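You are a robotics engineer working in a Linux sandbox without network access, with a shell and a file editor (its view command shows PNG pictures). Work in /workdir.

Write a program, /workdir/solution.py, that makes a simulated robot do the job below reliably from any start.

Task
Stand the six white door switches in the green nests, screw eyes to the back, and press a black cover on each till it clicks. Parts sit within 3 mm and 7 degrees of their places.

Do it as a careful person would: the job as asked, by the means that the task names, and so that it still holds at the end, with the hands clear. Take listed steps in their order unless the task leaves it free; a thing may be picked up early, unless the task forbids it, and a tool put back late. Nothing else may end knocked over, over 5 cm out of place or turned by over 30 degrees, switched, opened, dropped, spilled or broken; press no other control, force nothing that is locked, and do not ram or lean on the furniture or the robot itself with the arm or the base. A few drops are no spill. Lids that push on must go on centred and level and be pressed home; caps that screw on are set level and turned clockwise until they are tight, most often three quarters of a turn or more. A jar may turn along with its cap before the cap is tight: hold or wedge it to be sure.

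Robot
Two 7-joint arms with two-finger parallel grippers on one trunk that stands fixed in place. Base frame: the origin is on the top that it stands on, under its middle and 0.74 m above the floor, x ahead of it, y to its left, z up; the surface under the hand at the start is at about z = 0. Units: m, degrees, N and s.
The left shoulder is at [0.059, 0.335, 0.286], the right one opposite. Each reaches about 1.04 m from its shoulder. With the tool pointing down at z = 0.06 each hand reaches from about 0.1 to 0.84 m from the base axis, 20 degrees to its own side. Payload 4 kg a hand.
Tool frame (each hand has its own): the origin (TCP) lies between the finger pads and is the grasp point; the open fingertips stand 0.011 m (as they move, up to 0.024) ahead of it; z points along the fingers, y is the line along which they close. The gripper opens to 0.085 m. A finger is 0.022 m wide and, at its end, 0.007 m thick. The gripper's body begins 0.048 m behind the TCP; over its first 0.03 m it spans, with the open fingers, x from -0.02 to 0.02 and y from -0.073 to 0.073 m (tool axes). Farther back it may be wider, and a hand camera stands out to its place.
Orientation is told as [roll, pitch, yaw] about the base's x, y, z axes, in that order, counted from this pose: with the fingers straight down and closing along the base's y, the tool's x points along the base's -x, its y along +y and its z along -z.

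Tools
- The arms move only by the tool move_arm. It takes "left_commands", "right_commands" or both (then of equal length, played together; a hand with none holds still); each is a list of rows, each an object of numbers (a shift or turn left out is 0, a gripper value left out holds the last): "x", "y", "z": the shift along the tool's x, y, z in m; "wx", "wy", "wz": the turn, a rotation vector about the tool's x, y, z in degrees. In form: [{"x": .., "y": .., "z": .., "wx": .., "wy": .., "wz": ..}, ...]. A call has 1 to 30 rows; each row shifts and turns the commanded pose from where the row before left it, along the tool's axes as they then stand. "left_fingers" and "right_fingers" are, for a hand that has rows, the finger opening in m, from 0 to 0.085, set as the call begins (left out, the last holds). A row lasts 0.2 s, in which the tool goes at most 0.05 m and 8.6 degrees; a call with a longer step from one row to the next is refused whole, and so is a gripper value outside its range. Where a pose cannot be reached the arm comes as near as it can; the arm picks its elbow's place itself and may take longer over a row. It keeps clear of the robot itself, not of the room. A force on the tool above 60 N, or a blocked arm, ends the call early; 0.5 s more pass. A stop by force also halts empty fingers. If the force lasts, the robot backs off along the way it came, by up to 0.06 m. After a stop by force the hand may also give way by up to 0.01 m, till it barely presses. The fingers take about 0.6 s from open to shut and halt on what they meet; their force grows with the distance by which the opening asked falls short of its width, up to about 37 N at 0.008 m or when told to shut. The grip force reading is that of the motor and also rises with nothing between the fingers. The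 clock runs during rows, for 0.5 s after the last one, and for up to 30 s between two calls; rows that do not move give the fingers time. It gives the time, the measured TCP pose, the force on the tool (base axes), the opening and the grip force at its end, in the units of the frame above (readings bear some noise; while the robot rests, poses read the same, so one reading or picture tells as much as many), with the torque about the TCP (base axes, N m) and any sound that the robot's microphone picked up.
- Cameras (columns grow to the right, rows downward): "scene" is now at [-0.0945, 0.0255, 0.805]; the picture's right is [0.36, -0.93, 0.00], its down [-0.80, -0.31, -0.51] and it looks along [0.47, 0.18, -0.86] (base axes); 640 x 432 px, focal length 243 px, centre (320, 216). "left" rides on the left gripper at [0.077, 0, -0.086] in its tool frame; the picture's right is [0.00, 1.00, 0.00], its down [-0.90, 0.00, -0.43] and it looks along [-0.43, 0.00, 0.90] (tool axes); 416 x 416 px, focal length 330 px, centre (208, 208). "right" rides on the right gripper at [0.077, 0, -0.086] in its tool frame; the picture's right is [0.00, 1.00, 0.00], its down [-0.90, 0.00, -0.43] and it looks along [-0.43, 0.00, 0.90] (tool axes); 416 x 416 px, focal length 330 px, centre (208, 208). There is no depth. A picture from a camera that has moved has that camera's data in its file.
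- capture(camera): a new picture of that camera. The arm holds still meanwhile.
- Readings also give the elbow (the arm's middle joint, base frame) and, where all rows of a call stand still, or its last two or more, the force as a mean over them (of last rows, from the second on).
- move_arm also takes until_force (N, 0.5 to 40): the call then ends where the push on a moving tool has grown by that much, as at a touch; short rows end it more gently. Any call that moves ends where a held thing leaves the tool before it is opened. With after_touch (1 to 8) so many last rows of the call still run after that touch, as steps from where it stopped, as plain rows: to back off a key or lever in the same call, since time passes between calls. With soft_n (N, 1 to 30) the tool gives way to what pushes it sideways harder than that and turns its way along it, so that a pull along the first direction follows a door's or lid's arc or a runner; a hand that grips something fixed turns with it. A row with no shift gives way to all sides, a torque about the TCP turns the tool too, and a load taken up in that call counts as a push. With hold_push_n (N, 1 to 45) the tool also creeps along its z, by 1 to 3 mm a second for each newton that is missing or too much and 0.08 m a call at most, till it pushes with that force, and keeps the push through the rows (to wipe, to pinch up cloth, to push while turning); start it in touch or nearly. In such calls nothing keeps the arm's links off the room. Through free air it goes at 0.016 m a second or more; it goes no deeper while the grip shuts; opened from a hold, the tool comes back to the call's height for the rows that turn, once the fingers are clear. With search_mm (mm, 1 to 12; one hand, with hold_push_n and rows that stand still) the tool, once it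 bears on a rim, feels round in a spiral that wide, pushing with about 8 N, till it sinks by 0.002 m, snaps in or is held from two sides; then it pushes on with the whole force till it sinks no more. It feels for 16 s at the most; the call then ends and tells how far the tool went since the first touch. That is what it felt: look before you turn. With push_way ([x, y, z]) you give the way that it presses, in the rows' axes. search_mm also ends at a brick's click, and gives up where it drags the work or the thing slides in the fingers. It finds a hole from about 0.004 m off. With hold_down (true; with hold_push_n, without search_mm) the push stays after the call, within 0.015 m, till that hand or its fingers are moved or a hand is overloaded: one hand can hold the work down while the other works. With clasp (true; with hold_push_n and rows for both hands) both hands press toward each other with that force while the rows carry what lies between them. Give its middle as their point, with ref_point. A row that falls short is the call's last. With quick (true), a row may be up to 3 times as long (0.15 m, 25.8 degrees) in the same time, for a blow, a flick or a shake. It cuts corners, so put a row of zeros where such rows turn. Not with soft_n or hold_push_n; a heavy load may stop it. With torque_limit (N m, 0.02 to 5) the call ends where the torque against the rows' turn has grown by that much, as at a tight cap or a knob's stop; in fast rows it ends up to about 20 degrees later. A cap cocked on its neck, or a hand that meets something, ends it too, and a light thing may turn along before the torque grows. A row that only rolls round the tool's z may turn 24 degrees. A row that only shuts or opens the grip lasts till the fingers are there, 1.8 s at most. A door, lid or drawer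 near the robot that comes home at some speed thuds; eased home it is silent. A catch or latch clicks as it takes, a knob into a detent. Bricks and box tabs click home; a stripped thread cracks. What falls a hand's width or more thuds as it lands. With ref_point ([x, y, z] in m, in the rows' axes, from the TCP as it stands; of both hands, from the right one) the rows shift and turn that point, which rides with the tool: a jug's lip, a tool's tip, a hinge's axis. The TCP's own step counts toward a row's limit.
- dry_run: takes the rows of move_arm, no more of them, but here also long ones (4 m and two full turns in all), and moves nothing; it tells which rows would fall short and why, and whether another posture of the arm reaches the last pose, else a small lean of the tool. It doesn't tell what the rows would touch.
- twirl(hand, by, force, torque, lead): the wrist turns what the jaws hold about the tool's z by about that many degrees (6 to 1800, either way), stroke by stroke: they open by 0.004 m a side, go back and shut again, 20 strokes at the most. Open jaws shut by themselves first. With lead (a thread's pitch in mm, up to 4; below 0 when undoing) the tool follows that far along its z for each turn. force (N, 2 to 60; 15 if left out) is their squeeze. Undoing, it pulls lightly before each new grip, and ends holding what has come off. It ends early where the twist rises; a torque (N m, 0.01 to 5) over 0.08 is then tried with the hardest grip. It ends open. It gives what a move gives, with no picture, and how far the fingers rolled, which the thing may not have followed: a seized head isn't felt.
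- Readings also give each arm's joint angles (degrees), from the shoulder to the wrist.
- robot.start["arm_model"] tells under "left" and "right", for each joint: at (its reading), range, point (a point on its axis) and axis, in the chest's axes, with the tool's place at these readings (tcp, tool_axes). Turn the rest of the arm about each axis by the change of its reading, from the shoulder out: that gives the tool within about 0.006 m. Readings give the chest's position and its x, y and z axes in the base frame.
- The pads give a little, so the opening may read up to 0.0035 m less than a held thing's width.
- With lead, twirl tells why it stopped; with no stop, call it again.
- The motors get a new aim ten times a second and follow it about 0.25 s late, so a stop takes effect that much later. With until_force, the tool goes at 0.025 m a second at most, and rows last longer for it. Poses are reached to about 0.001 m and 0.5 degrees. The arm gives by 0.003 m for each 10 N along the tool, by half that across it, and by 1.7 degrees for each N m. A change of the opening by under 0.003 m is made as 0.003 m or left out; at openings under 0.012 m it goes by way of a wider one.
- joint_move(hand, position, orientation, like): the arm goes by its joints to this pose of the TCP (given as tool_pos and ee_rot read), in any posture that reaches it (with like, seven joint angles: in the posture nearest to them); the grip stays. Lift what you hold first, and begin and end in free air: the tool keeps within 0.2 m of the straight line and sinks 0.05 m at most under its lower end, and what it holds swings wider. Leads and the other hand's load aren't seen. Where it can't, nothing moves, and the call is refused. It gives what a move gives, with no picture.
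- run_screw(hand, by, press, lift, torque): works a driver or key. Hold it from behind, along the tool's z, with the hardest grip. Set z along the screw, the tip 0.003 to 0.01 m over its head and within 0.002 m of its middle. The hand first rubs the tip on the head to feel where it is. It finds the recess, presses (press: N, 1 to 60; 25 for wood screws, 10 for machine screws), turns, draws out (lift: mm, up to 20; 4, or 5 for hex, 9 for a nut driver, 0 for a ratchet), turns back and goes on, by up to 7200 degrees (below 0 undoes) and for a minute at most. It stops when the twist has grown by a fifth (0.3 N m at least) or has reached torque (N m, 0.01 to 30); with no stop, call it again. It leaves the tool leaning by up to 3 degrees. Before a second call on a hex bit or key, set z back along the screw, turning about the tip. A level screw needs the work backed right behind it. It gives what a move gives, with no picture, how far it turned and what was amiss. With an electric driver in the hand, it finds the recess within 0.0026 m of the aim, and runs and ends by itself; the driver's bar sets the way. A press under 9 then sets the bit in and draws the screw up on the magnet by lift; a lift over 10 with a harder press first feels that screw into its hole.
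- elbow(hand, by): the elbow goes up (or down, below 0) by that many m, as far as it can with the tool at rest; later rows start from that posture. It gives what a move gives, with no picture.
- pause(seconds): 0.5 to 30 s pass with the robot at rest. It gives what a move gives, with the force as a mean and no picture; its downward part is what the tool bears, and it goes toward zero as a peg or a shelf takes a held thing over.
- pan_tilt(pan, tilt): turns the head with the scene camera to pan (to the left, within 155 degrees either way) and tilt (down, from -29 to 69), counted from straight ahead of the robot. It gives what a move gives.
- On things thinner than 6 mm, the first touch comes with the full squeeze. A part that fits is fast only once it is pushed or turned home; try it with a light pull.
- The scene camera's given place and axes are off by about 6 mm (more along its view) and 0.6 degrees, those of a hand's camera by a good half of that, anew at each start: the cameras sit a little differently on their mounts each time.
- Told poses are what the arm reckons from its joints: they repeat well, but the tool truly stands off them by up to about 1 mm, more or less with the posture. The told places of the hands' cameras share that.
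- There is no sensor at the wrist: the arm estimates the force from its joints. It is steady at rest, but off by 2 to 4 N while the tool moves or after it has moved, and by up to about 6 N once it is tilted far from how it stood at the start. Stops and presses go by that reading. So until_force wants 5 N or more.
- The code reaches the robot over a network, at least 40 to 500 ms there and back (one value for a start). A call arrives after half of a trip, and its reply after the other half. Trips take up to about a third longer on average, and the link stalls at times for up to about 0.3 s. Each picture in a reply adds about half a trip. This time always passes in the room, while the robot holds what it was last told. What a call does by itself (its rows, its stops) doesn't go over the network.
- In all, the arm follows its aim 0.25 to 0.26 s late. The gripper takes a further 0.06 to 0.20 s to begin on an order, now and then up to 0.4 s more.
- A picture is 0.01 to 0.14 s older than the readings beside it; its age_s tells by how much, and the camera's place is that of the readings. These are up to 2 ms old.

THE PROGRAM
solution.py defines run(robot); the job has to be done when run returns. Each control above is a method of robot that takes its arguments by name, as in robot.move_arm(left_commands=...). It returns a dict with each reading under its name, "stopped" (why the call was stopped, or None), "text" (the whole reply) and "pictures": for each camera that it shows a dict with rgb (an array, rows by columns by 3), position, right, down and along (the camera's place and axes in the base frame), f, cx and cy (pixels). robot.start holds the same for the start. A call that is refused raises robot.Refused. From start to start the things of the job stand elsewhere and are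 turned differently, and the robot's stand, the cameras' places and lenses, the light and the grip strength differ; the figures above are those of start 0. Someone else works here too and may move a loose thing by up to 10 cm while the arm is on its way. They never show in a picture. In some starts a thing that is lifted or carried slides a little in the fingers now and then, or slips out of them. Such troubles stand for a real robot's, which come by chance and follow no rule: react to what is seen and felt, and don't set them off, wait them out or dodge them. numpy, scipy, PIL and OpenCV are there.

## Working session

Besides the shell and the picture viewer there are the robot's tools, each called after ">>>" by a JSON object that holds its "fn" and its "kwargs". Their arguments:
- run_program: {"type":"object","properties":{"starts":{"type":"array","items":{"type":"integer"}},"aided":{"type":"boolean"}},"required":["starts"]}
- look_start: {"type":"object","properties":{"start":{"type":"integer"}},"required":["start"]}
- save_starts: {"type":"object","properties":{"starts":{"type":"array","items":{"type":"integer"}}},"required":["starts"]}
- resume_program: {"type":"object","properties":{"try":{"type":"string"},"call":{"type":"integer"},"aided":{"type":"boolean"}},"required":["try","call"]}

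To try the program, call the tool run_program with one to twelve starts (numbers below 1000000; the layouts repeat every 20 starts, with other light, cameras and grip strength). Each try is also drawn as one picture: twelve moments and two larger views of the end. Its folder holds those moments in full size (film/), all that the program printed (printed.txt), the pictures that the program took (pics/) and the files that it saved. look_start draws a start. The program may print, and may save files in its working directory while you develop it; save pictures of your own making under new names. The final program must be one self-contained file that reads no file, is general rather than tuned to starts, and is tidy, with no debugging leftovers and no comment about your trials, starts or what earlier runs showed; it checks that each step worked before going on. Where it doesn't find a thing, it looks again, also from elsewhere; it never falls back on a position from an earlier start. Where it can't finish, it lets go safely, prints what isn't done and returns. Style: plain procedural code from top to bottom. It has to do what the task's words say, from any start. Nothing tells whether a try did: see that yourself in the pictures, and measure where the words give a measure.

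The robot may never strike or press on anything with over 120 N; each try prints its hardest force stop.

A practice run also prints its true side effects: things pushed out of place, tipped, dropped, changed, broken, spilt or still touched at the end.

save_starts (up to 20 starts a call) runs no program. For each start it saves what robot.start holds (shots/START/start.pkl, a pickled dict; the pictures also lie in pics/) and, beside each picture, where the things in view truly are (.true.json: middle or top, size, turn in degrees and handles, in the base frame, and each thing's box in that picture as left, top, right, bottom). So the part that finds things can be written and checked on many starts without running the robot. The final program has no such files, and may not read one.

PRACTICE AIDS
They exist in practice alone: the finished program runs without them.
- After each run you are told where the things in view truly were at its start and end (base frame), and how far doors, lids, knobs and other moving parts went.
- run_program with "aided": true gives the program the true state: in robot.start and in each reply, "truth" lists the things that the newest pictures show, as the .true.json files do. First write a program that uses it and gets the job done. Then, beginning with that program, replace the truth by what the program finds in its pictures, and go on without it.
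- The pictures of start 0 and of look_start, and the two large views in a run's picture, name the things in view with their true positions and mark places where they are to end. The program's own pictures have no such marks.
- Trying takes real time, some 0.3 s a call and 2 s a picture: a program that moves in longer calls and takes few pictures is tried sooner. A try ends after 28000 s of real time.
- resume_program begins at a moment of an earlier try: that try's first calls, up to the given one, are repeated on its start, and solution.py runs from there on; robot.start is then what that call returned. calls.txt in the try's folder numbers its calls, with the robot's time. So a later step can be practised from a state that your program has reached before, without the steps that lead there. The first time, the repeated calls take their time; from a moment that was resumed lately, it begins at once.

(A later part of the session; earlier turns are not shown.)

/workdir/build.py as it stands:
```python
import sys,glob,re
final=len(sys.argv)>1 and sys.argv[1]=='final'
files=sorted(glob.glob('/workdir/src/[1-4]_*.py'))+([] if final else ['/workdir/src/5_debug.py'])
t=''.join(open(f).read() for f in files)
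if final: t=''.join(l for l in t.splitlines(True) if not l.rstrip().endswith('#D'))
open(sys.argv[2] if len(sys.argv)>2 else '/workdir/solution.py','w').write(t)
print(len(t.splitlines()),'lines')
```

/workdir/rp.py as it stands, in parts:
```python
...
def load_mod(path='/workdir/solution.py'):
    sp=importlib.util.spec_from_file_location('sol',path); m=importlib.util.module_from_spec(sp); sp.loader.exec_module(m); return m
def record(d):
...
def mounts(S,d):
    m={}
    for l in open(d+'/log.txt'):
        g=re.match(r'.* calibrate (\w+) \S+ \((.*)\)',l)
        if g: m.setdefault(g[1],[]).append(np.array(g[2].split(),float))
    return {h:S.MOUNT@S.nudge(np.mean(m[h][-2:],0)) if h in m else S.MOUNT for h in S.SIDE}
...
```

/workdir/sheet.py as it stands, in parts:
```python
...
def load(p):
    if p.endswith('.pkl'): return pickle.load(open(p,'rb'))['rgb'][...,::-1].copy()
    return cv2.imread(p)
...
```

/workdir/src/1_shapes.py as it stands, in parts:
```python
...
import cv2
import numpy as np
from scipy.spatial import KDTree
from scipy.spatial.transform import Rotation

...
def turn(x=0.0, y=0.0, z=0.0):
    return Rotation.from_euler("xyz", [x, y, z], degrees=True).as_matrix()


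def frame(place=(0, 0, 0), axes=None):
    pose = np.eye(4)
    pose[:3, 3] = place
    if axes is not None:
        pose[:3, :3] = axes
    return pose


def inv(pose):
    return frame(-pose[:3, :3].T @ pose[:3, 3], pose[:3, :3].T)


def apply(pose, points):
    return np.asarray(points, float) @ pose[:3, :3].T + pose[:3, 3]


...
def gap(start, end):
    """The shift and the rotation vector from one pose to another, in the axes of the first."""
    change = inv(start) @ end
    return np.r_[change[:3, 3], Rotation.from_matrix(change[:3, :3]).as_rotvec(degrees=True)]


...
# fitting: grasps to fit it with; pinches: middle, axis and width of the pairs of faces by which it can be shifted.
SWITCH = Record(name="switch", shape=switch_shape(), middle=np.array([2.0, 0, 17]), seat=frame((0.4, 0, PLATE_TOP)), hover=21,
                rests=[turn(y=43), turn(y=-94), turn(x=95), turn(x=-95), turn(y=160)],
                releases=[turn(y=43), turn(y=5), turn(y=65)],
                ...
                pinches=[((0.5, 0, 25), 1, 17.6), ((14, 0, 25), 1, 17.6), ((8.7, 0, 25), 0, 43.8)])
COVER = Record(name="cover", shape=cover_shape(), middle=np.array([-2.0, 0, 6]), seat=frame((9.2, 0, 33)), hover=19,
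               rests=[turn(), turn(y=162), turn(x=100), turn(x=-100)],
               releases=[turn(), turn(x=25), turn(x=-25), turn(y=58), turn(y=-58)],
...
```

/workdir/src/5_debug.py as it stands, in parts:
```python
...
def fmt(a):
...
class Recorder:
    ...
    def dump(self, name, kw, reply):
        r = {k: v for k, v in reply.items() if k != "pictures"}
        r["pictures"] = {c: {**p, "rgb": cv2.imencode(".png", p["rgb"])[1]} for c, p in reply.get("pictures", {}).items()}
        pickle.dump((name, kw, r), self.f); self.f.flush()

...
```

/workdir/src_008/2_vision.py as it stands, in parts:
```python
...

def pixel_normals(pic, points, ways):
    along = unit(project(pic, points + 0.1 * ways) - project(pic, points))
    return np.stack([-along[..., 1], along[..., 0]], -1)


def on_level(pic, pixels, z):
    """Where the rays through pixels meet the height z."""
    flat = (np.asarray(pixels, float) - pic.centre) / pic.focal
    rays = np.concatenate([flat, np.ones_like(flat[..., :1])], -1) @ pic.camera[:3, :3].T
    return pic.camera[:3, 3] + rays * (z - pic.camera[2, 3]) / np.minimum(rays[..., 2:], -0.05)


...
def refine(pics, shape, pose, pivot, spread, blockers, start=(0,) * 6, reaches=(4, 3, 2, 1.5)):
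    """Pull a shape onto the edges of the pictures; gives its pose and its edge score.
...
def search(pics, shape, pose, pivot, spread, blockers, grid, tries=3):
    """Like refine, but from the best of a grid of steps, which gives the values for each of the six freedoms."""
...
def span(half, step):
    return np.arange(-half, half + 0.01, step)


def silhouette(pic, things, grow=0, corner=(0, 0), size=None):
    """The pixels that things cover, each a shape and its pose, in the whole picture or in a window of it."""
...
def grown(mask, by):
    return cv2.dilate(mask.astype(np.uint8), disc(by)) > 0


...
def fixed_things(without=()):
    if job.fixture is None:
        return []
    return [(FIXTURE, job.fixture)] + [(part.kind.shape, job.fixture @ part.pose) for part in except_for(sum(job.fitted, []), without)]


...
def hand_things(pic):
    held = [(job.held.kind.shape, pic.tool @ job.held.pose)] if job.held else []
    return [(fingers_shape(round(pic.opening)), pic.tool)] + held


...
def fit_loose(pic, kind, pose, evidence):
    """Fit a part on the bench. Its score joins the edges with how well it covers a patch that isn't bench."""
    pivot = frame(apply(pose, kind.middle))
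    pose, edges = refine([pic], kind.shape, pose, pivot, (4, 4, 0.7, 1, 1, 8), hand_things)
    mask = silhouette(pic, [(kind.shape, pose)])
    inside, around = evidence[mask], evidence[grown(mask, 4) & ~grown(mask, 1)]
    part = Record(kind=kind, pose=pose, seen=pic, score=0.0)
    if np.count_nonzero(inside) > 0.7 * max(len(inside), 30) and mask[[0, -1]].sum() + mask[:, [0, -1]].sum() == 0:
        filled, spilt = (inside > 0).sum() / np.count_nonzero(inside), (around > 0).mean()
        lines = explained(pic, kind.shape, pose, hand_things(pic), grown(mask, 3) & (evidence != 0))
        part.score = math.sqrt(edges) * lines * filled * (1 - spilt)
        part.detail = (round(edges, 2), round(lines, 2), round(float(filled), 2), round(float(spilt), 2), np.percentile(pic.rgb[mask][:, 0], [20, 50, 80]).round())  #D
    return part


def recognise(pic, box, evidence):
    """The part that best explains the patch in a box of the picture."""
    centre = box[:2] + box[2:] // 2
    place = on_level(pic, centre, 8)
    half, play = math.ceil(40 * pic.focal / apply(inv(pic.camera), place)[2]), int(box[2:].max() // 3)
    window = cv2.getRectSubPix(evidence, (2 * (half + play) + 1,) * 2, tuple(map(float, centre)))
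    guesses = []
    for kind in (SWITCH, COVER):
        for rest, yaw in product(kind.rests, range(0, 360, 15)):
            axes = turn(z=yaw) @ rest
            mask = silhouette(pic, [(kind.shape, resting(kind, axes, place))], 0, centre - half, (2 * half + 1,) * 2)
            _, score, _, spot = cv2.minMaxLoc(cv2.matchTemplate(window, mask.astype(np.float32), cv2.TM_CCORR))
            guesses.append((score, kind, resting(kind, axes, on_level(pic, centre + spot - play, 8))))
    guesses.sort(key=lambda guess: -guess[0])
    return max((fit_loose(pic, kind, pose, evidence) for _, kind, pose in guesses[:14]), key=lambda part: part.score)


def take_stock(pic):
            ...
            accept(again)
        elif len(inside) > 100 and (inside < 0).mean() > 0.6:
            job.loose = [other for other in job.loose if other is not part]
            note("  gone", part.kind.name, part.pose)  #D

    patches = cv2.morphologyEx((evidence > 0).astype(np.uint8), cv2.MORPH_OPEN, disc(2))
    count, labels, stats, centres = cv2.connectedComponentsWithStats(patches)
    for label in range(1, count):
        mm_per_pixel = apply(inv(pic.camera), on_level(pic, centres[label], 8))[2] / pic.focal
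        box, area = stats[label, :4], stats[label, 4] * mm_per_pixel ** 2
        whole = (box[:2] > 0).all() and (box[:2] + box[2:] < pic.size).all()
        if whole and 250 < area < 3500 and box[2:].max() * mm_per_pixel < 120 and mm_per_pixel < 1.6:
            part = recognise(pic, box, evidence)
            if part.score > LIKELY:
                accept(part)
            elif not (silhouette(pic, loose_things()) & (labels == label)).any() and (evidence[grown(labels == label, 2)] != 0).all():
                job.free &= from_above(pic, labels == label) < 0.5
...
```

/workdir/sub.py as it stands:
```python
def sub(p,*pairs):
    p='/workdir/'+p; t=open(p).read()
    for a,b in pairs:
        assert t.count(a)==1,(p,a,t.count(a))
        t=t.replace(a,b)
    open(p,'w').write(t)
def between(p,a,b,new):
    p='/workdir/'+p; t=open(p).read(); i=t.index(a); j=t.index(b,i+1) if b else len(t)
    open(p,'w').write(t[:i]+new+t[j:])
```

```bash
cd /workdir && for n in 27 29 31 33 35 16 17 18 19 21; do echo "== $n"; grep -E "gone|NO PLAN|nest None|not there|FAILED|LOST|SLID|no view|park failed|dry run" runs/009_start$n/log.txt | cut -c1-150; done
```

```text
== 27
237  490/ 35   in hand [0.48 (0.9 -0.2 0.5 0.2 -0.3 -0.3)] [0.65 (1 -0.1 2.7 0.2 5.5 -0.4)] SLID
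273  558/ 38 PLAN cover right nest None part <173.0 173.5 0.5|0.1 0.1 -109.2> tool <173.0 173.5 23.4|-179.9 0.0 -19.2> to <148.0 79.9 24.8|180.0 0.1 9
== 29
222  422/ 39 not there
231  434/ 42 not there
240  446/ 45 not there
249  459/ 48 not there
== 31
 31  139/ 23 not there
 40  161/ 29 not there
 49  186/ 36 not there
 58  208/ 43 not there
 67  230/ 49 not there
 76  255/ 56 not there
 85  276/ 62 not there
 94  297/ 68 not there
299  684/ 98   gone cover <367.1 278.4 -0.2|0.0 -0.1 -1.1>
299  685/ 99 not there
353  784/104 PLAN cover right nest None part <214.5 106.1 -0.2|-0.4 0.3 110.1> tool <214.4 106.2 22.6|-179.7 0.0 -159.9> to <198.1 160.2 24.9|180.0 -0
== 33
 14   38/  3     dry run left 9 row 8, 9 (row 8: joint 1, 6 at its end (1 is at the shoulder); short by 0.012 m and 2.0 degrees; another posture of th
 15   38/  3     dry run left 12 row 11, 12 (row 11: joint 1, 6 at its end (1 is at the shoulder); short by 0.029 m and 3.0 degrees; another posture o
 16   38/  3     dry run left 12 row 11, 12 (row 11: joint 1, 6, 7 at its end (1 is at the shoulder); short by 0.016 m and 6.0 degrees; another postur
 17   39/  3     dry run left 13 row 12, 13 (row 12: joint 1, 6 at its end (1 is at the shoulder); short by 0.024 m and 4.0 degrees; another posture o
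 18   39/  3     dry run left 16 row 15, 16 (row 15: joint 1, 6 at its end (1 is at the shoulder); short by 0.034 m and 4.0 degrees; another posture o
 19   40/  3     dry run left 10 row 9, 10 (row 9: joint 1, 6 at its end (1 is at the shoulder); short by 0.018 m and 4.0 degrees; another posture of 
 20   41/  3     dry run left 14 row 14 (row 14: joint 1 at its end (1 is at the shoulder); short by 0.014 m and 6.0 degrees; another posture of the a
 21   42/  3     dry run left 16 row 16 (row 16: joint 1 at its end (1 is at the shoulder); short by 0.024 m and 3.0 degrees; another posture of the a
 22   42/  3     dry run left 16 row 16 (row 16: joint 1 at its end (1 is at the shoulder); short by 0.007 m and 6.0 degrees; another posture of the a
 23   43/  3     dry run left 14 row 14 (row 14: joint 1 at its end (1 is at the shoulder); short by 0.016 m and 3.0 degrees; another posture of the a
 24   43/  3     dry run left 18 row 18 (row 18: joint 1 at its end (1 is at the shoulder); short by 0.021 m and 3.0 degrees; another posture of the a
 25   44/  3     dry run left 15 row 15 (row 15: joint 1 at its end (1 is at the shoulder); short by 0.014 m and 5.0 degrees; another posture of the a
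 26   45/  3     dry run left 9 row 7, 8, 9 (row 7: joint 1, 7 at its end (1 is at the shoulder); short by 0.008 m and 1.0 degrees; another posture of
 27   45/  3     dry run left 9 row 7, 8, 9 (row 7: joint 1, 7 at its end (1 is at the shoulder); short by 0.025 m and 2.0 degrees; another posture of
 28   46/  3     dry run left 9 row 8, 9 (row 8: joint 1, 7 at its end (1 is at the shoulder); short by 0.024 m and 3.0 degrees; another posture of th
 29   46/  3     dry run left 13 row 11, 12, 13 (row 11: joint 1, 7 at its end (1 is at the shoulder); short by 0.032 m and 3.0 degrees; another postu
 30   47/  3     dry run left 14 row 11, 12, 13, 14 (row 11: joint 1, 7 at its end (1 is at the shoulder); short by 0.009 m and 1.0 degrees; another p
 31   47/  3     dry run left 11 row 9, 10, 11 (row 9: joint 1, 7 at its end (1 is at the shoulder); short by 0.017 m and 2.0 degrees; another posture
 35   54/  4     dry run left 9 row 7, 8 (row 7: joint 1 at its end (1 is at the shoulder); short by 0.011 m and 2.0 degrees; another posture of the a
 36   55/  4     dry run left 13 row 12 (row 12: joint 1, 7 at its end (1 is at the shoulder); short by 0.024 m and 4.0 degrees; another posture of th
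 37   55/  4     dry run left 13 row 9, 13 (row 9: joint 1 at its end (1 is at the shoulder); short by 0.018 m and 7.0 degrees; another posture of the
 38   56/  4     dry run left 12 row 11, 12 (row 11: joint 1, 7 at its end (1 is at the shoulder); short by 0.012 m and 1.0 degrees; another posture o
 39   56/  4     dry run left 17 row 16, 17 (row 16: joint 1, 7 at its end (1 is at the shoulder); short by 0.012 m and 2.0 degrees; another posture o
 40   57/  4     dry run left 9 row 8 (row 8: joint 1 at its end (1 is at the shoulder); short by 0.031 m and 7.0 degrees; another posture of the arm 
 49  120/ 15   gone switch <48.4 -36.7 15.0|178.8 -85.9 -81.1>
257  556/ 44   in hand [0.61 (-0.3 -0 -0.5 -0 -0.2 -0)] [0.72 (0.6 -0 -2.1 0 -0.1 0.2)] SLID
295  628/ 47 PLAN cover right nest None part <407.5 224.7 -0.0|0.1 -0.0 102.1> tool <407.5 224.7 22.8|180.0 0.0 -167.9> to <198.1 130.0 24.8|180.0 0.1
== 35
 15   36/  3     dry run left 9 row 8, 9 (row 8: joint 1, 6 at its end (1 is at the shoulder); short by 0.012 m and 2.0 degrees; another posture of th
 16   36/  3     dry run left 12 row 11, 12 (row 11: joint 1, 6 at its end (1 is at the shoulder); short by 0.027 m and 3.0 degrees; another posture o
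 17   36/  3     dry run left 12 row 11, 12 (row 11: joint 1, 6, 7 at its end (1 is at the shoulder); short by 0.016 m and 6.0 degrees; another postur
 18   37/  3     dry run left 13 row 12, 13 (row 12: joint 1, 6 at its end (1 is at the shoulder); short by 0.023 m and 4.0 degrees; another posture o
 19   37/  3     dry run left 16 row 15, 16 (row 15: joint 1, 6 at its end (1 is at the shoulder); short by 0.032 m and 4.0 degrees; another posture o
 20   38/  3     dry run left 10 row 9, 10 (row 9: joint 1, 6 at its end (1 is at the shoulder); short by 0.017 m and 3.0 degrees; another posture of 
 21   39/  3     dry run left 14 row 14 (row 14: joint 1 at its end (1 is at the shoulder); short by 0.014 m and 6.0 degrees; another posture of the a
 22   39/  3     dry run left 16 row 16 (row 16: joint 1 at its end (1 is at the shoulder); short by 0.023 m and 3.0 degrees; another posture of the a
 23   40/  3     dry run left 16 row 16 (row 16: joint 1 at its end (1 is at the shoulder); short by 0.007 m and 6.0 degrees; another posture of the a
 24   40/  3     dry run left 14 row 14 (row 14: joint 1 at its end (1 is at the shoulder); short by 0.016 m and 4.0 degrees; another posture of the a
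 25   41/  3     dry run left 18 row 18 (row 18: joint 1 at its end (1 is at the shoulder); short by 0.02 m and 3.0 degrees; another posture of the ar
 26   41/  3     dry run left 15 row 15 (row 15: joint 1 at its end (1 is at the shoulder); short by 0.013 m and 5.0 degrees; another posture of the a
 27   42/  3     dry run left 9 row 7, 8, 9 (row 7: joint 1, 7 at its end (1 is at the shoulder); short by 0.008 m and 1.0 degrees; another posture of
 28   42/  3     dry run left 9 row 7, 8, 9 (row 7: joint 1, 7 at its end (1 is at the shoulder); short by 0.025 m and 2.0 degrees; another posture of
 29   43/  3     dry run left 9 row 8, 9 (row 8: joint 1, 7 at its end (1 is at the shoulder); short by 0.024 m and 3.0 degrees; another posture of th
 30   43/  3     dry run left 13 row 11, 12, 13 (row 11: joint 1, 7 at its end (1 is at the shoulder); short by 0.031 m and 3.0 degrees; another postu
 31   44/  3     dry run left 14 row 11, 12, 13, 14 (row 11: joint 1, 7 at its end (1 is at the shoulder); short by 0.007 m and 1.0 degrees; another p
 32   44/  3     dry run left 11 row 9, 10, 11 (row 9: joint 1, 7 at its end (1 is at the shoulder); short by 0.016 m and 1.0 degrees; another posture
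 36   50/  4     dry run left 9 row 7, 8 (row 7: joint 1 at its end (1 is at the shoulder); short by 0.008 m and 2.0 degrees; another posture of the a
 37   50/  4     dry run left 13 row 12 (row 12: joint 1, 7 at its end (1 is at the shoulder); short by 0.012 m and 2.0 degrees; another posture of th
 38   51/  4     dry run left 13 row 9, 13 (row 9: joint 1 at its end (1 is at the shoulder); short by 0.02 m and 7.0 degrees; another posture of the 
 39   52/  4     dry run left 12 row 11, 12 (row 11: joint 1, 7 at its end (1 is at the shoulder); short by 0.01 m and 1.0 degrees; another posture of
 40   52/  4     dry run left 17 row 16, 17 (row 16: joint 1, 7 at its end (1 is at the shoulder); short by 0.012 m and 2.0 degrees; another posture o
 41   53/  4     dry run left 9 row 8 (row 8: joint 1 at its end (1 is at the shoulder); short by 0.029 m and 7.0 degrees; another posture of the arm 
 81  193/ 26   in hand [0.61 (1 0 0.5 -0.1 0.1 -0)] [0.73 (-1.7 0.2 4.2 0 7.8 -0.1)] SLID
102  230/ 30   in hand [0.53 (0.1 -0 0.1 -0 -0.1 0.1)] [0.71 (1.1 0 1.4 -0.2 3.2 -0)] SLID
296  589/ 50 PLAN cover right nest None part <426.5 99.6 0.1|0.0 -0.4 -87.3> tool <426.5 99.7 23.0|-179.6 0.0 -177.3> to <197.2 130.5 24.9|-180.0 -0.0
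== 16
255  525/ 41   gone cover <174.0 116.0 0.4|0.2 -0.2 89.9>
255  526/ 42 not there
== 17
 62  184/ 24 not there
 79  217/ 29   in hand [0.64 (0.7 0 0.3 -0.2 0.2 -0.1)] [0.83 (-0.2 -0 1.3 -0.1 7.5 -0)] SLID
 82  223/ 30   in hand [0.73 (-0 0 -0 0.1 0.2 0)] [0.84 (-0.4 0 0.6 -0 1.2 0)] SLID
 87  232/ 31   in hand [0.75 (-0 -0 -0 0 -0.1 0)] [0.86 (-0.1 -0 0.1 -0 0 -0)] SLID
165  362/ 40   in hand [0.59 (0.5 -0 0.5 -0.1 0.1 0.1)] [0.75 (0.4 0 2.8 -0.1 1.9 0)] SLID
191  411/ 43 LOST False <374.5 355.8 79.5|-179.6 0.1 -48.4>
228  481/ 46   gone cover <320.9 276.9 0.5|0.1 -0.5 -15.6>
228  482/ 48 not there
232  490/ 48   gone cover <311.0 293.2 0.8|0.2 -0.5 -16.4>
327  694/ 56     dry run right 21 row 12, 13, 14 (row 12: the arm would meet the robot's body; short by 0.018 m and 11.0 degrees; another posture of t
328  696/ 56     dry run right 21 row 12, 13, 14, 15, 16 (row 12: the arm would meet the robot's body; short by 0.018 m and 11.0 degrees; another post
329  698/ 57     dry run right 21 row 12, 13, 14 (row 12: the arm would meet the robot's body; short by 0.018 m and 11.0 degrees; another posture of t
330  700/ 57     dry run right 21 row 12, 13, 14, 15, 16 (row 12: the arm would meet the robot's body; short by 0.018 m and 11.0 degrees; another post
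331  701/ 57 PLAN cover right nest None part <157.4 357.9 0.2|-0.5 0.4 -66.1> tool <162.4 347.3 28.3|-179.4 -30.0 113.6> to <160.3 129.9 30.1|180.0 -2
== 18
== 19
 15   35/  3     dry run left 9 row 8, 9 (row 8: joint 1, 6 at its end (1 is at the shoulder); short by 0.012 m and 2.0 degrees; another posture of th
 16   35/  3     dry run left 12 row 11, 12 (row 11: joint 1, 6 at its end (1 is at the shoulder); short by 0.027 m and 3.0 degrees; another posture o
 17   36/  3     dry run left 12 row 11, 12 (row 11: joint 1, 6, 7 at its end (1 is at the shoulder); short by 0.016 m and 6.0 degrees; another postur
 18   36/  3     dry run left 13 row 12, 13 (row 12: joint 1, 6 at its end (1 is at the shoulder); short by 0.023 m and 4.0 degrees; another posture o
 19   37/  3     dry run left 16 row 15, 16 (row 15: joint 1, 6 at its end (1 is at the shoulder); short by 0.032 m and 4.0 degrees; another posture o
 20   37/  3     dry run left 10 row 9, 10 (row 9: joint 1, 6 at its end (1 is at the shoulder); short by 0.017 m and 3.0 degrees; another posture of 
 21   37/  3     dry run left 14 row 14 (row 14: joint 1 at its end (1 is at the shoulder); short by 0.014 m and 6.0 degrees; another posture of the a
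 22   38/  3     dry run left 16 row 16 (row 16: joint 1 at its end (1 is at the shoulder); short by 0.023 m and 3.0 degrees; another posture of the a
 23   38/  3     dry run left 16 row 16 (row 16: joint 1 at its end (1 is at the shoulder); short by 0.006 m and 6.0 degrees; another posture of the a
 24   39/  3     dry run left 14 row 14 (row 14: joint 1 at its end (1 is at the shoulder); short by 0.016 m and 4.0 degrees; another posture of the a
 25   39/  3     dry run left 18 row 18 (row 18: joint 1 at its end (1 is at the shoulder); short by 0.02 m and 3.0 degrees; another posture of the ar
 26   40/  3     dry run left 15 row 15 (row 15: joint 1 at its end (1 is at the shoulder); short by 0.013 m and 5.0 degrees; another posture of the a
 27   41/  3     dry run left 9 row 7, 8, 9 (row 7: joint 1, 7 at its end (1 is at the shoulder); short by 0.008 m and 1.0 degrees; another posture of
 28   41/  3     dry run left 9 row 7, 8, 9 (row 7: joint 1, 7 at its end (1 is at the shoulder); short by 0.025 m and 2.0 degrees; another posture of
 29   41/  3     dry run left 9 row 8, 9 (row 8: joint 1, 7 at its end (1 is at the shoulder); short by 0.024 m and 3.0 degrees; another posture of th
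 30   42/  3     dry run left 13 row 11, 12, 13 (row 11: joint 1, 7 at its end (1 is at the shoulder); short by 0.032 m and 3.0 degrees; another postu
 31   42/  3     dry run left 14 row 11, 12, 13, 14 (row 11: joint 1, 7 at its end (1 is at the shoulder); short by 0.007 m and 1.0 degrees; another p
 32   43/  3     dry run left 11 row 9, 10, 11 (row 9: joint 1, 7 at its end (1 is at the shoulder); short by 0.014 m and 1.0 degrees; another posture
 36   50/  4     dry run left 9 row 8 (row 8: joint 1 at its end (1 is at the shoulder); short by 0.031 m and 7.0 degrees; another posture of the arm 
 37   50/  4     dry run left 13 row 12 (row 12: joint 1, 7 at its end (1 is at the shoulder); short by 0.012 m and 2.0 degrees; another posture of th
 38   51/  4     dry run left 13 row 9, 12 (row 9: joint 1 at its end (1 is at the shoulder); short by 0.011 m and 3.0 degrees; another posture of the
 39   51/  4     dry run left 12 row 12 (row 12: joint 1, 7 at its end (1 is at the shoulder); short by 0.035 m and 3.0 degrees; another posture of th
 40   52/  4     dry run left 17 row 17 (row 17: joint 1, 7 at its end (1 is at the shoulder); short by 0.035 m and 6.0 degrees; another posture of th
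 41   52/  4     dry run left 9 row 8 (row 8: joint 1 at its end (1 is at the shoulder); short by 0.021 m and 5.0 degrees; another posture of the arm 
260  464/ 39 LOST False <394.0 236.3 77.9|-175.9 -0.7 -37.2>
293  519/ 42 PLAN cover right nest None part <398.9 245.1 0.3|0.1 -0.2 169.2> tool <399.0 245.1 23.1|179.8 0.0 -100.8> to <198.0 130.2 24.8|180.0 0.1 
324  581/ 44   in hand [0.48 (-0.1 -0.1 -0.3 0.1 -0.1 -0.1)] [0.63 (0.8 -0.1 -1.5 0 -2.1 -0.2)] SLID
335  602/ 45 PLAN cover right nest None part <107.5 226.3 0.1|-0.2 -0.4 -102.6> tool <107.6 226.4 23.0|179.6 0.0 -12.6> to <197.9 129.8 24.9|180.0 -0.
== 21
228  453/ 39 not there
245  477/ 41   in hand [0.64 (-0 0.1 -0.4 0.1 -0.3 0.3)] [0.74 (0.7 0 -1.8 0.2 -0.6 0)] SLID
```

```bash
cd /workdir && awk '$1>=26 && $1<=50' runs/009_start31/log.txt | grep -v "dry run" | cut -c1-170 | head -40; echo; awk '$1>=217 && $1<=232' runs/009_start29/log.txt | cut -c1-170; echo;  awk '$1>=56 && $1<=68' runs/009_start17/log.txt | cut -c1-170 | head; echo;  awk '$1>=224 && $1<=230' runs/009_start21/log.txt | cut -c1-170
```

```text
 26  125/ 20 PLAN switch left nest 1 part <387.4 -6.4 3.1|0.5 42.8 -19.8> tool <409.3 -14.8 42.5|179.6 -18.8 159.9> to <345.1 130.1 55.5|180.0 24.0 -179.9> 17.6 33
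 31  137/ 22   see switch 0.45 [0.69 0.66 1.0 0.19 (132 173 236)] <306.4 -75.6 3.1|-0.5 43.2 -4.7>
 31  139/ 23 not there
 35  146/ 23   see switch 0.52 [0.64 0.79 1.0 0.18 (121 160 246)] <387.0 -77.7 3.2|-1.1 42.3 6.0>
 35  147/ 24   see switch 0.46 [0.69 0.75 1.0 0.27 (140 184 248)] <306.7 -75.2 3.2|-0.6 43.0 -4.3>
 35  148/ 26   see switch 0.42 [0.64 0.77 1.0 0.31 (141 190 270)] <308.0 -7.5 3.2|0.1 43.0 -19.1>
 35  149/ 26   see switch 0.49 [0.68 0.82 1.0 0.28 (115 161 265)] <387.9 -7.2 3.2|0.2 42.8 -19.1>
 36  151/ 26 PLAN switch left nest 1 part <387.9 -7.2 3.2|0.2 42.8 -19.1> tool <410.0 -14.9 42.6|179.9 -18.8 160.8> to <345.1 130.1 55.5|180.0 24.0 -179.9> 17.6 33
 40  158/ 28   see switch 0.45 [0.7 0.64 1.0 0.16 (128 175 236)] <306.2 -75.5 3.1|-0.7 43.0 -4.9>
 40  161/ 29 not there
 44  169/ 30   see switch 0.53 [0.7 0.77 1.0 0.18 (123 161 242)] <386.9 -77.5 3.2|-1.3 42.0 6.2>
 44  171/ 31   see switch 0.48 [0.68 0.78 1.0 0.25 (141 182 245)] <306.7 -74.9 3.2|-0.5 43.0 -4.3>
 44  172/ 33   see switch 0.47 [0.68 0.79 1.0 0.28 (116 155 267)] <387.5 -6.9 3.2|-0.2 43.1 -19.8>
 45  175/ 33 PLAN switch left nest 1 part <387.5 -6.9 3.2|-0.2 43.1 -19.8> tool <409.8 -14.8 42.4|-179.8 -19.1 160.3> to <345.1 130.1 55.5|180.0 24.0 -179.9> 17.6 33
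 49  184/ 35   see switch 0.44 [0.7 0.66 1.0 0.19 (128 174 238)] <306.5 -75.5 3.2|-0.5 43.1 -4.7>
 49  186/ 36 not there

218  415/ 38   refit fixture 0.8 <316.4 80.4 0.4|0.1 0.2 0.0>
218  415/ 38   in nest cover 2 0.71 (0.15 0.56 0.01 0.07 0.12 -0.29)
219  416/ 38 PLAN cover right nest 3 part <211.5 89.7 -0.1|0.1 0.0 175.2> tool <214.5 89.5 25.8|179.9 -0.0 -4.8> to <285.7 134.3 59.5|179.9 -0.2 -180.0> 22.4 37
222  421/ 38   see cover 0.5 [0.71 0.63 0.99 0.05 (21 38 44)] <217.3 11.5 0.9|0.1 0.4 67.8>
222  422/ 39 not there
226  427/ 39   see cover 0.65 [0.77 0.74 0.99 0.0 (29 39 48)] <137.2 28.9 -0.2|-0.1 0.4 119.3>
226  427/ 39   see cover 0.64 [0.75 0.75 0.99 0.0 (39 50 63)] <217.2 11.5 1.0|0.6 0.2 68.0>
226  428/ 40   see cover 0.63 [0.78 0.77 1.0 0.08 (30 47 61)] <212.1 89.9 0.1|0.1 -0.2 175.3>
227  429/ 40 PLAN cover right nest 3 part <212.1 89.9 0.1|0.1 -0.2 175.3> tool <215.2 89.7 25.9|179.9 0.2 -4.7> to <285.7 134.3 59.5|179.9 -0.2 -180.0> 22.4 37
231  434/ 42 not there

 57  168/ 21 PLAN switch right nest 0 part <336.8 -77.5 3.0|-0.5 42.9 5.9> tool <357.4 -75.0 44.4|-179.6 -9.9 -173.8> to <291.4 183.9 54.9|-180.0 33.0 -180.0> 17.6 33
 62  180/ 23   see switch 0.48 [0.85 0.67 1.0 0.22 (134 183 252)] <256.0 -75.3 3.4|0.0 42.6 -4.3>
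 62  182/ 23   see switch 0.44 [0.75 0.61 1.0 0.16 (116 176 234)] <256.8 -7.2 3.2|0.3 42.8 -19.3>
 62  184/ 24 not there
 66  190/ 25   see switch 0.54 [0.9 0.78 1.0 0.28 (179 230 262)] <176.1 -76.0 3.1|-0.2 42.9 0.3>
 66  190/ 25   see switch 0.5 [0.77 0.72 1.0 0.2 (142 192 244)] <256.4 -74.9 3.5|0.1 42.4 -4.3>
 66  191/ 25   see switch 0.49 [0.78 0.73 1.0 0.23 (139 192 251)] <257.2 -7.3 3.2|-0.6 42.9 -20.4>
 66  192/ 26   see switch 0.5 [0.77 0.8 1.0 0.28 (114 172 244)] <336.5 -77.9 3.2|-0.8 42.9 5.3>
 67  193/ 26 PLAN switch right nest 0 part <336.5 -77.9 3.2|-0.8 42.9 5.3> tool <357.2 -75.3 44.6|-179.4 -9.9 -174.2> to <291.4 183.9 54.9|-180.0 33.0 -180.0> 17.6 33

224  445/ 38 PLAN cover right nest 3 part <275.7 261.6 -0.3|-0.4 -0.1 -96.1> tool <276.2 264.6 25.6|-179.6 0.1 83.9> to <285.7 184.3 58.6|180.0 0.1 -179.8> 22.4 37
228  453/ 39 not there
```

```bash
cd /workdir && python3 -c "
from rp import *
ims=[]
for s,n in ((31,31),(29,222),(17,62),(21,228)):
    r=record(f'runs/009_start{s}')[n][2]; p=list(r['pictures'].values())[0]['rgb'][...,::-1]
    ims.append(cv2.resize(p,None,fx=1.5,fy=1.5,interpolation=cv2.INTER_CUBIC))
cv2.imwrite('v/a.png',np.vstack([np.hstack(ims[:2]),np.hstack(ims[2:])]))"
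```

```text
(no output)
```

View /workdir/v/a.png

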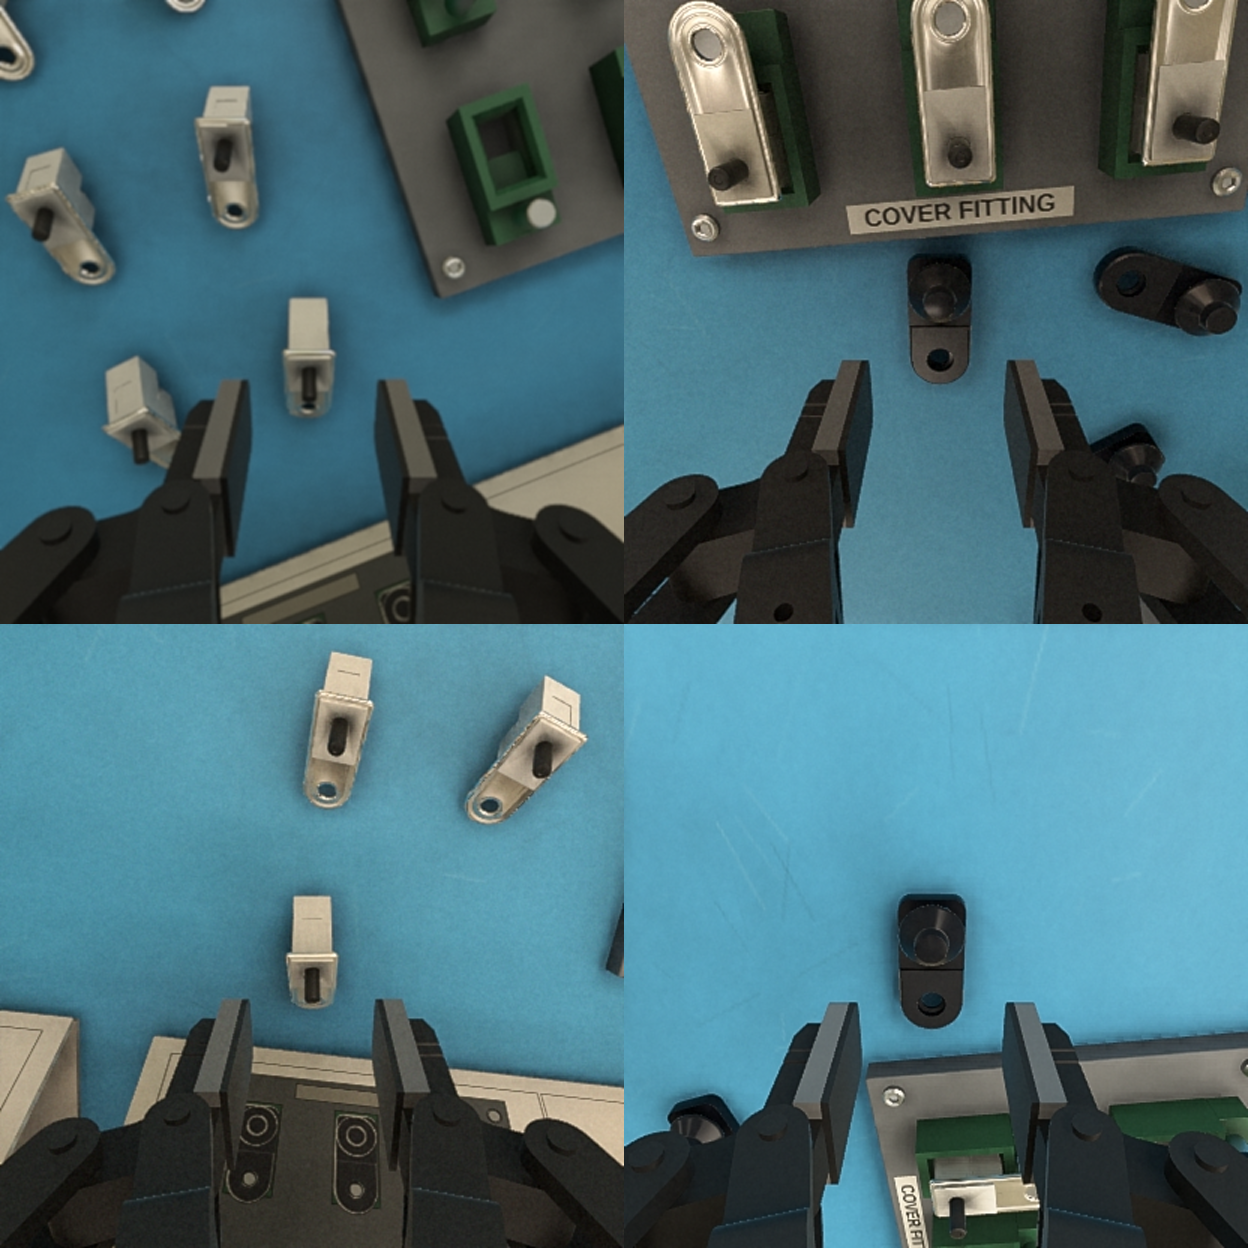

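```bash
cd /workdir && python3 - <<'E'
from sub import *
sub('src/1_shapes.py',('''def inv(pose):
    return frame(-pose[:3, :3].T @ pose[:3, 3], pose[:3, :3].T)


''',''),('import numpy as np\n','import numpy as np\nfrom numpy.linalg import inv\n'))
E
python3 build.py && cat > t_pre.py <<'E'
# dataset of pre-grasp pictures and of overview pictures
from rp import *
import glob
S=load_mod()
def pose(t):
    v=[float(a) for a in re.findall(r'-?\d+\.\d+',t)]; return S.frame(v[:3],S.turn(*v[3:6]))
out=[]
for d in sorted(glob.glob('runs/008_*')+glob.glob('runs/009_*')):
    rec=record(d); L=open(d+'/log.txt').read().splitlines(); fx=None; M=mounts(S,d); seen=set()
    for j,l in enumerate(L):
        if ' fixture ' in l and float(l.split(' fixture ')[1].split()[0])>0.6: fx=pose(l.split('<')[1])
        g=re.match(r'\s*(\d+) .* PLAN (\w+) (\w+) nest \w+ part <(.*?)> tool <(.*?)>',l)
        if g:
            n=next((i for i in range(int(g[1]),len(rec)) if rec[i][0]=='capture'),None)
            if n is None: continue
            r=next(rec[i][2] for i in range(n,0,-1) if 'left_tool_pos' in rec[i][2])
            if np.linalg.norm(np.array(r[g[3]+'_tool_pos'])*1000-pose(g[5])[:3,3]-(0,0,45))>5: continue
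            key=tuple(np.round(pose(g[4])[:2,3]/15))
            if key in seen: continue
            seen.add(key)
            out.append(dict(d=d,n=n,kind=g[2],hand=g[3],pose=pose(g[4]),fx=fx,mount=M,reply=rec[n][2],reading={k:v for k,v in r.items() if k!='pictures'}))
pickle.dump(out,open('/tmp/pre.pkl','wb')); print(len(out))
E
python3 t_pre.py && cat > t_pre2.py <<'E'
from rp import *
S=load_mod(); D=pickle.load(open('/tmp/pre.pkl','rb'))
def pic_of(e):
    class Rb:
        def capture(s,camera): return e['reply']
    vars(S.job).update(robot=Rb(),mount=e['mount'],held=None,reading=e['reading'],fixture=e['fx'],fitted=[[]],loose=[],free=np.zeros(S.MAP_SIZE,bool))
    return S.capture(e['hand'])
if __name__=='__main__':
  R=[]
  for e in D:
    pic=pic_of(e)
    usable = ~S.silhouette(pic, S.hand_things(pic), 4) & ~S.silhouette(pic, S.fixed_things(), 2)
    ev = np.where(usable, np.where(S.grown(pic.other & usable, 1), 1, -1), 0).astype(np.float32)
    p=S.fit_loose(pic,getattr(S,e['kind'].upper()),e['pose'],ev)
    R.append((p.score,e['d'][5:],e['n'],e['kind'],S.fmt(getattr(p,'detail','')),S.gap(e['pose'],p.pose).round(1)))
  R.sort(key=lambda r:r[0])
  for r in R[:32]: print(round(r[0],2),*r[1:])
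  print(np.percentile([r[0] for r in R],[5,25,50,75,95]))
E
python3 t_pre2.py
```

```text
1233 lines
300
0.0 009_start31 299 cover [0.0 0.0 0.0 0.0 (85 86 88)] [-0.1 -0.  -0.   0.  -0.   0. ]
0.01 009_start16 255 cover [0.09 0.35 0.1 0.16 (86 95 97)] [ 0.2 -0.6  0.   0.1 -0.  -2. ]
0.02 008_start13 153 cover [0.17 0.39 0.14 0.19 (61 69 77)] [-0.  -0.2 -0.  -0.   0.   1.1]
0.03 009_start17 228 cover [0.16 0.31 0.33 0.34 (64 78 85)] [ 0.1 -0.2 -0.  -0.   0.  -1.5]
0.13 009_start16 251 cover [0.29 0.41 0.76 0.24 (34 56 87)] [-0.7 -0.9  0.2  0.1 -0.1 -0.7]
0.14 008_start13 149 cover [0.33 0.42 0.75 0.22 (24 48 74)] [ 0.  -0.4  0.3 -0.  -0.2 -0.2]
0.18 009_start17 335 cover [0.4 0.38 0.97 0.24 (32 41 55)] [0.3 0.7 0.2 0.1 0.1 0. ]
0.19 008_start14 278 cover [0.46 0.34 0.95 0.13 (7 31 56)] [ 0.4 -0.1  0.2 -0.3  0.1  0.2]
0.26 009_start17 181 cover [0.43 0.45 0.98 0.1 (28 44 60)] [-0.3 -0.5  0.5 -0.  -0.2  0.4]
0.27 008_start13 261 cover [0.48 0.47 0.96 0.16 (22 41 64)] [0.1 1.3 0.2 0.4 0.  0.7]
0.29 009_start35 208 cover [0.47 0.49 0.96 0.08 (24 38 45)] [ 0.8 -0.5  0.2 -0.2 -0.3 -0.1]
0.31 008_start13 28 switch [0.55 0.56 0.93 0.2 (63 130 197)] [ 0.4  1.2  0.3  2.3  0.5 -2.1]
0.34 009_start35 231 cover [0.54 0.48 0.96 0.0 (33 51 70)] [ 0.9  0.5  0.5  0.1 -1.4 -0.5]
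0.36 008_start11 116 switch [0.53 0.56 0.96 0.09 (79 132 208)] [ 0.2  1.   0.1  0.3  0.1 -1.4]
0.38 009_start21 228 cover [0.59 0.6 0.99 0.16 (24 34 45)] [ 0.9 -0.1  0.5  0.1 -1.  -0.8]
0.39 008_start8 231 cover [0.54 0.55 0.99 0.04 (20 37 67)] [ 1.  -0.5  0.4 -0.2 -0.9 -0.1]
0.42 008_start8 154 cover [0.66 0.56 1.0 0.08 (20 33 45)] [ 0.2 -0.3  0.4  0.  -0.1  0.2]
0.44 008_start10 47 switch [0.69 0.6 0.99 0.11 (90 166 190)] [ 0.2  0.2  0.6 -0.2 -0.7 -0. ]
0.44 008_start14 224 cover [0.6 0.59 0.99 0.02 (16 27 33)] [ 0.7  1.1  0.3 -0.  -0.6  0.7]
0.44 009_start31 229 cover [0.59 0.68 0.99 0.15 (27 40 49)] [ 0.9  0.2 -0.   0.2 -0.  -0.2]
0.45 009_start35 166 switch [0.73 0.66 1.0 0.2 (111 180 198)] [-0.7 -0.1 -0.1  0.1  1.1  0.1]
0.45 009_start29 222 cover [0.79 0.64 1.0 0.2 (25 48 90)] [-0.2 -0.4  0.5 -0.1 -0.   0.1]
0.46 008_start10 205 cover [0.64 0.67 0.98 0.14 (26 39 52)] [ 0.8 -0.7  0.2 -0.  -0.4 -0.9]
0.46 009_start31 31 switch [0.72 0.76 1.0 0.29 (117 174 284)] [ 0.2 -0.7  0.7 -0.3  0.5  0.1]
0.46 009_start18 190 cover [0.69 0.56 1.0 0.01 (20 28 44)] [-0.7 -0.7  0.8 -0.1 -0.  -0.2]
0.46 008_start8 180 cover [0.71 0.58 1.0 0.05 (21 32 38)] [ 0.8  0.1  0.2  0.1 -0.3 -0. ]
0.46 009_start31 157 switch [0.7 0.71 1.0 0.23 (119 168 250)] [ 0.2 -0.1  0.3  0.  -1.2  0.3]
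0.47 009_start21 156 cover [0.61 0.61 0.98 0.0 (27 36 43)] [ 0.8  0.7  0.3  0.2 -0.6 -0.4]
0.47 009_start17 62 switch [0.76 0.8 1.0 0.32 (123 196 239)] [-0.2 -0.5  0.3  0.2  0.1  0.1]
0.49 008_start14 50 switch [0.76 0.68 0.98 0.17 (86 172 224)] [ 0.2 -0.4  0.4 -0.  -0.7 -0.1]
0.49 009_start31 272 cover [0.71 0.67 1.0 0.14 (30 58 142)] [-1.  -0.8  0.7  0.  -0.7  0.2]
0.49 009_start31 139 switch [0.77 0.74 0.99 0.24 (109 156 281)] [-0.  -0.2  0.6 -0.3  0.3  0.3]
[0.3849399  0.53871311 0.57056023 0.59759862 0.62769289]
```

```bash
cd /workdir && python3 - <<'E'
from sub import *
sub('src/2_vision.py',
('''    pose, edges = refine([pic], kind.shape, pose, pivot, (4, 4, 0.7, 1, 1, 8), hand_things)
    mask = silhouette(pic, [(kind.shape, pose)])
    inside, around = evidence[mask], evidence[grown(mask, 4) & ~grown(mask, 1)]
    part = Record(kind=kind, pose=pose, seen=pic, score=0.0)
    if np.count_nonzero(inside) > 0.7 * max(len(inside), 30) and mask[[0, -1]].sum() + mask[:, [0, -1]].sum() == 0:
''','''    pose, edges = search([pic], kind.shape, pose, pivot, (4, 4, 0.7, 1, 1, 8), hand_things,
                         (span(5, 1), span(5, 1), [0], [0], [0], span(9, 3)), tries=1)
    mask, margin = silhouette(pic, [(kind.shape, pose)]), round(2 / pixel_size(pic, pivot[:3, 3]))
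    inside, around = evidence[mask], evidence[grown(mask, 2 * margin + 2) & ~grown(mask, margin)]
    part = Record(kind=kind, pose=pose, seen=pic, score=0.0)
    in_view = np.count_nonzero(inside) > 0.7 * max(len(inside), 30) and not (mask[[0, -1]].any() or mask[:, [0, -1]].any())
    if in_view and kind.shade[0] < np.median(pic.rgb[mask, 0]) < kind.shade[1]:
'''),
('''def pixel_normals(''','''def pixel_size(pic, place):
    return max(apply(inv(pic.camera), place)[2], 50) / pic.focal


def pixel_normals('''),
("math.ceil(40 * pic.focal / apply(inv(pic.camera), place)[2])","math.ceil(40 / pixel_size(pic, place))"),
("apply(inv(pic.camera), on_level(pic, centres[label], 8))[2] / pic.focal","pixel_size(pic, on_level(pic, centres[label], 8))"),
)
sub('src/1_shapes.py',("hover=21,\n","hover=21, shade=(60, math.inf),\n"),("hover=19,\n","hover=19, shade=(0, 110),\n"))
E
python3 build.py && time python3 t_pre2.py | head -24; python3 t_pre2.py | tail -1
```

```text
1239 lines
0.0 009_start31 299 cover [0.0 0.0 0.0 0.0 (85 86 88)] [-0.1 -0.  -0.   0.  -0.   0. ]
0.01 009_start16 255 cover [0.09 0.35 0.1 0.16 (86 95 97)] [ 0.2 -0.6  0.   0.1 -0.  -2. ]
0.03 008_start13 153 cover [0.18 0.34 0.27 0.17 (37 67 75)] [-4.1  3.1 -0.   0.   0.1 -8.7]
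0.06 009_start17 228 cover [0.26 0.34 0.55 0.37 (50 73 82)] [-0.2  5.   0.   0.1 -0.1 -8.5]
0.14 009_start16 251 cover [0.3 0.39 0.8 0.17 (32 54 71)] [-2.8 -0.8  0.2 -0.1  0.1 -0.2]
0.17 008_start13 149 cover [0.37 0.4 0.83 0.17 (21 45 61)] [-4.6 -0.4  0.2 -0.1 -0.  -0.6]
0.32 009_start17 181 cover [0.46 0.48 0.99 0.01 (29 44 60)] [ 0.5 -0.5  0.2  0.   0.5  0.6]
0.45 008_start8 154 cover [0.66 0.56 1.0 0.0 (20 33 45)] [ 0.2 -0.3  0.4  0.  -0.1  0.2]
0.48 009_start18 190 cover [0.7 0.58 1.0 0.0 (20 28 44)] [-1.  -0.7  0.5 -0.1  0.1  0.1]
0.49 008_start8 180 cover [0.71 0.58 1.0 0.0 (21 32 38)] [ 0.8  0.1  0.2  0.1 -0.3 -0. ]
0.5 009_start31 229 cover [0.62 0.65 0.98 0.0 (27 40 49)] [ 1.3 -0.   0.2  0.1 -0.5 -0.6]
0.52 009_start29 222 cover [0.79 0.64 1.0 0.09 (25 48 90)] [-0.2 -0.4  0.5 -0.1 -0.   0.1]
0.52 008_start8 434 cover [0.75 0.6 1.0 0.0 (14 33 42)] [ 0.3 -0.8  0.6  0.1  0.4  0.2]
0.52 008_start14 278 cover [0.74 0.62 1.0 0.02 (7 30 57)] [ 2.8 -0.1  0.4 -0.1  0.1  0.4]
0.54 008_start12 158 cover [0.71 0.64 1.0 0.0 (26 42 64)] [ 0.4  0.2  0.8 -0.1 -0.4 -0.4]
0.54 009_start18 242 cover [0.79 0.61 1.0 0.0 (20 37 54)] [ 1.3 -0.2  0.4  0.3  0.1 -0.1]
0.55 008_start14 224 cover [0.71 0.65 1.0 0.0 (16 27 33)] [ 1.3  1.1  0.2 -0.1 -0.1  0.7]
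0.55 009_start33 201 cover [0.7 0.66 0.99 0.0 (24 36 45)] [-0.6 -0.3  0.1  0.   0.5  0.9]
0.55 009_start33 224 cover [0.71 0.65 1.0 0.0 (23 34 44)] [-0.1  0.3 -0.  -0.1 -0.  -0.3]
0.55 008_start4 195 cover [0.76 0.66 1.0 0.05 (22 45 63)] [-0.7  0.8  0.6 -0.1 -0.5  0.9]
0.55 009_start18 33 switch [0.85 0.61 0.99 0.0 (91 147 259)] [-0.2 -0.3  0.  -0.3 -0.   0. ]
0.56 008_start6 201 cover [0.68 0.68 0.99 0.0 (20 28 32)] [ 0.4 -0.2 -0.1  0.2  0.  -0.9]
0.56 008_start7 153 cover [0.68 0.68 0.99 0.0 (26 37 45)] [-0.5  0.5  0.  -0.1 -0.1 -0.4]
0.56 009_start29 178 cover [0.78 0.64 1.0 0.0 (23 45 59)] [ 0.5 -0.1  0.5  0.   0.2 -0.1]
[0.54424437 0.59513419 0.61956997 0.64691071 0.6786912 ]
real	0m36.158s
user	0m36.438s
sys	0m0.478s
```

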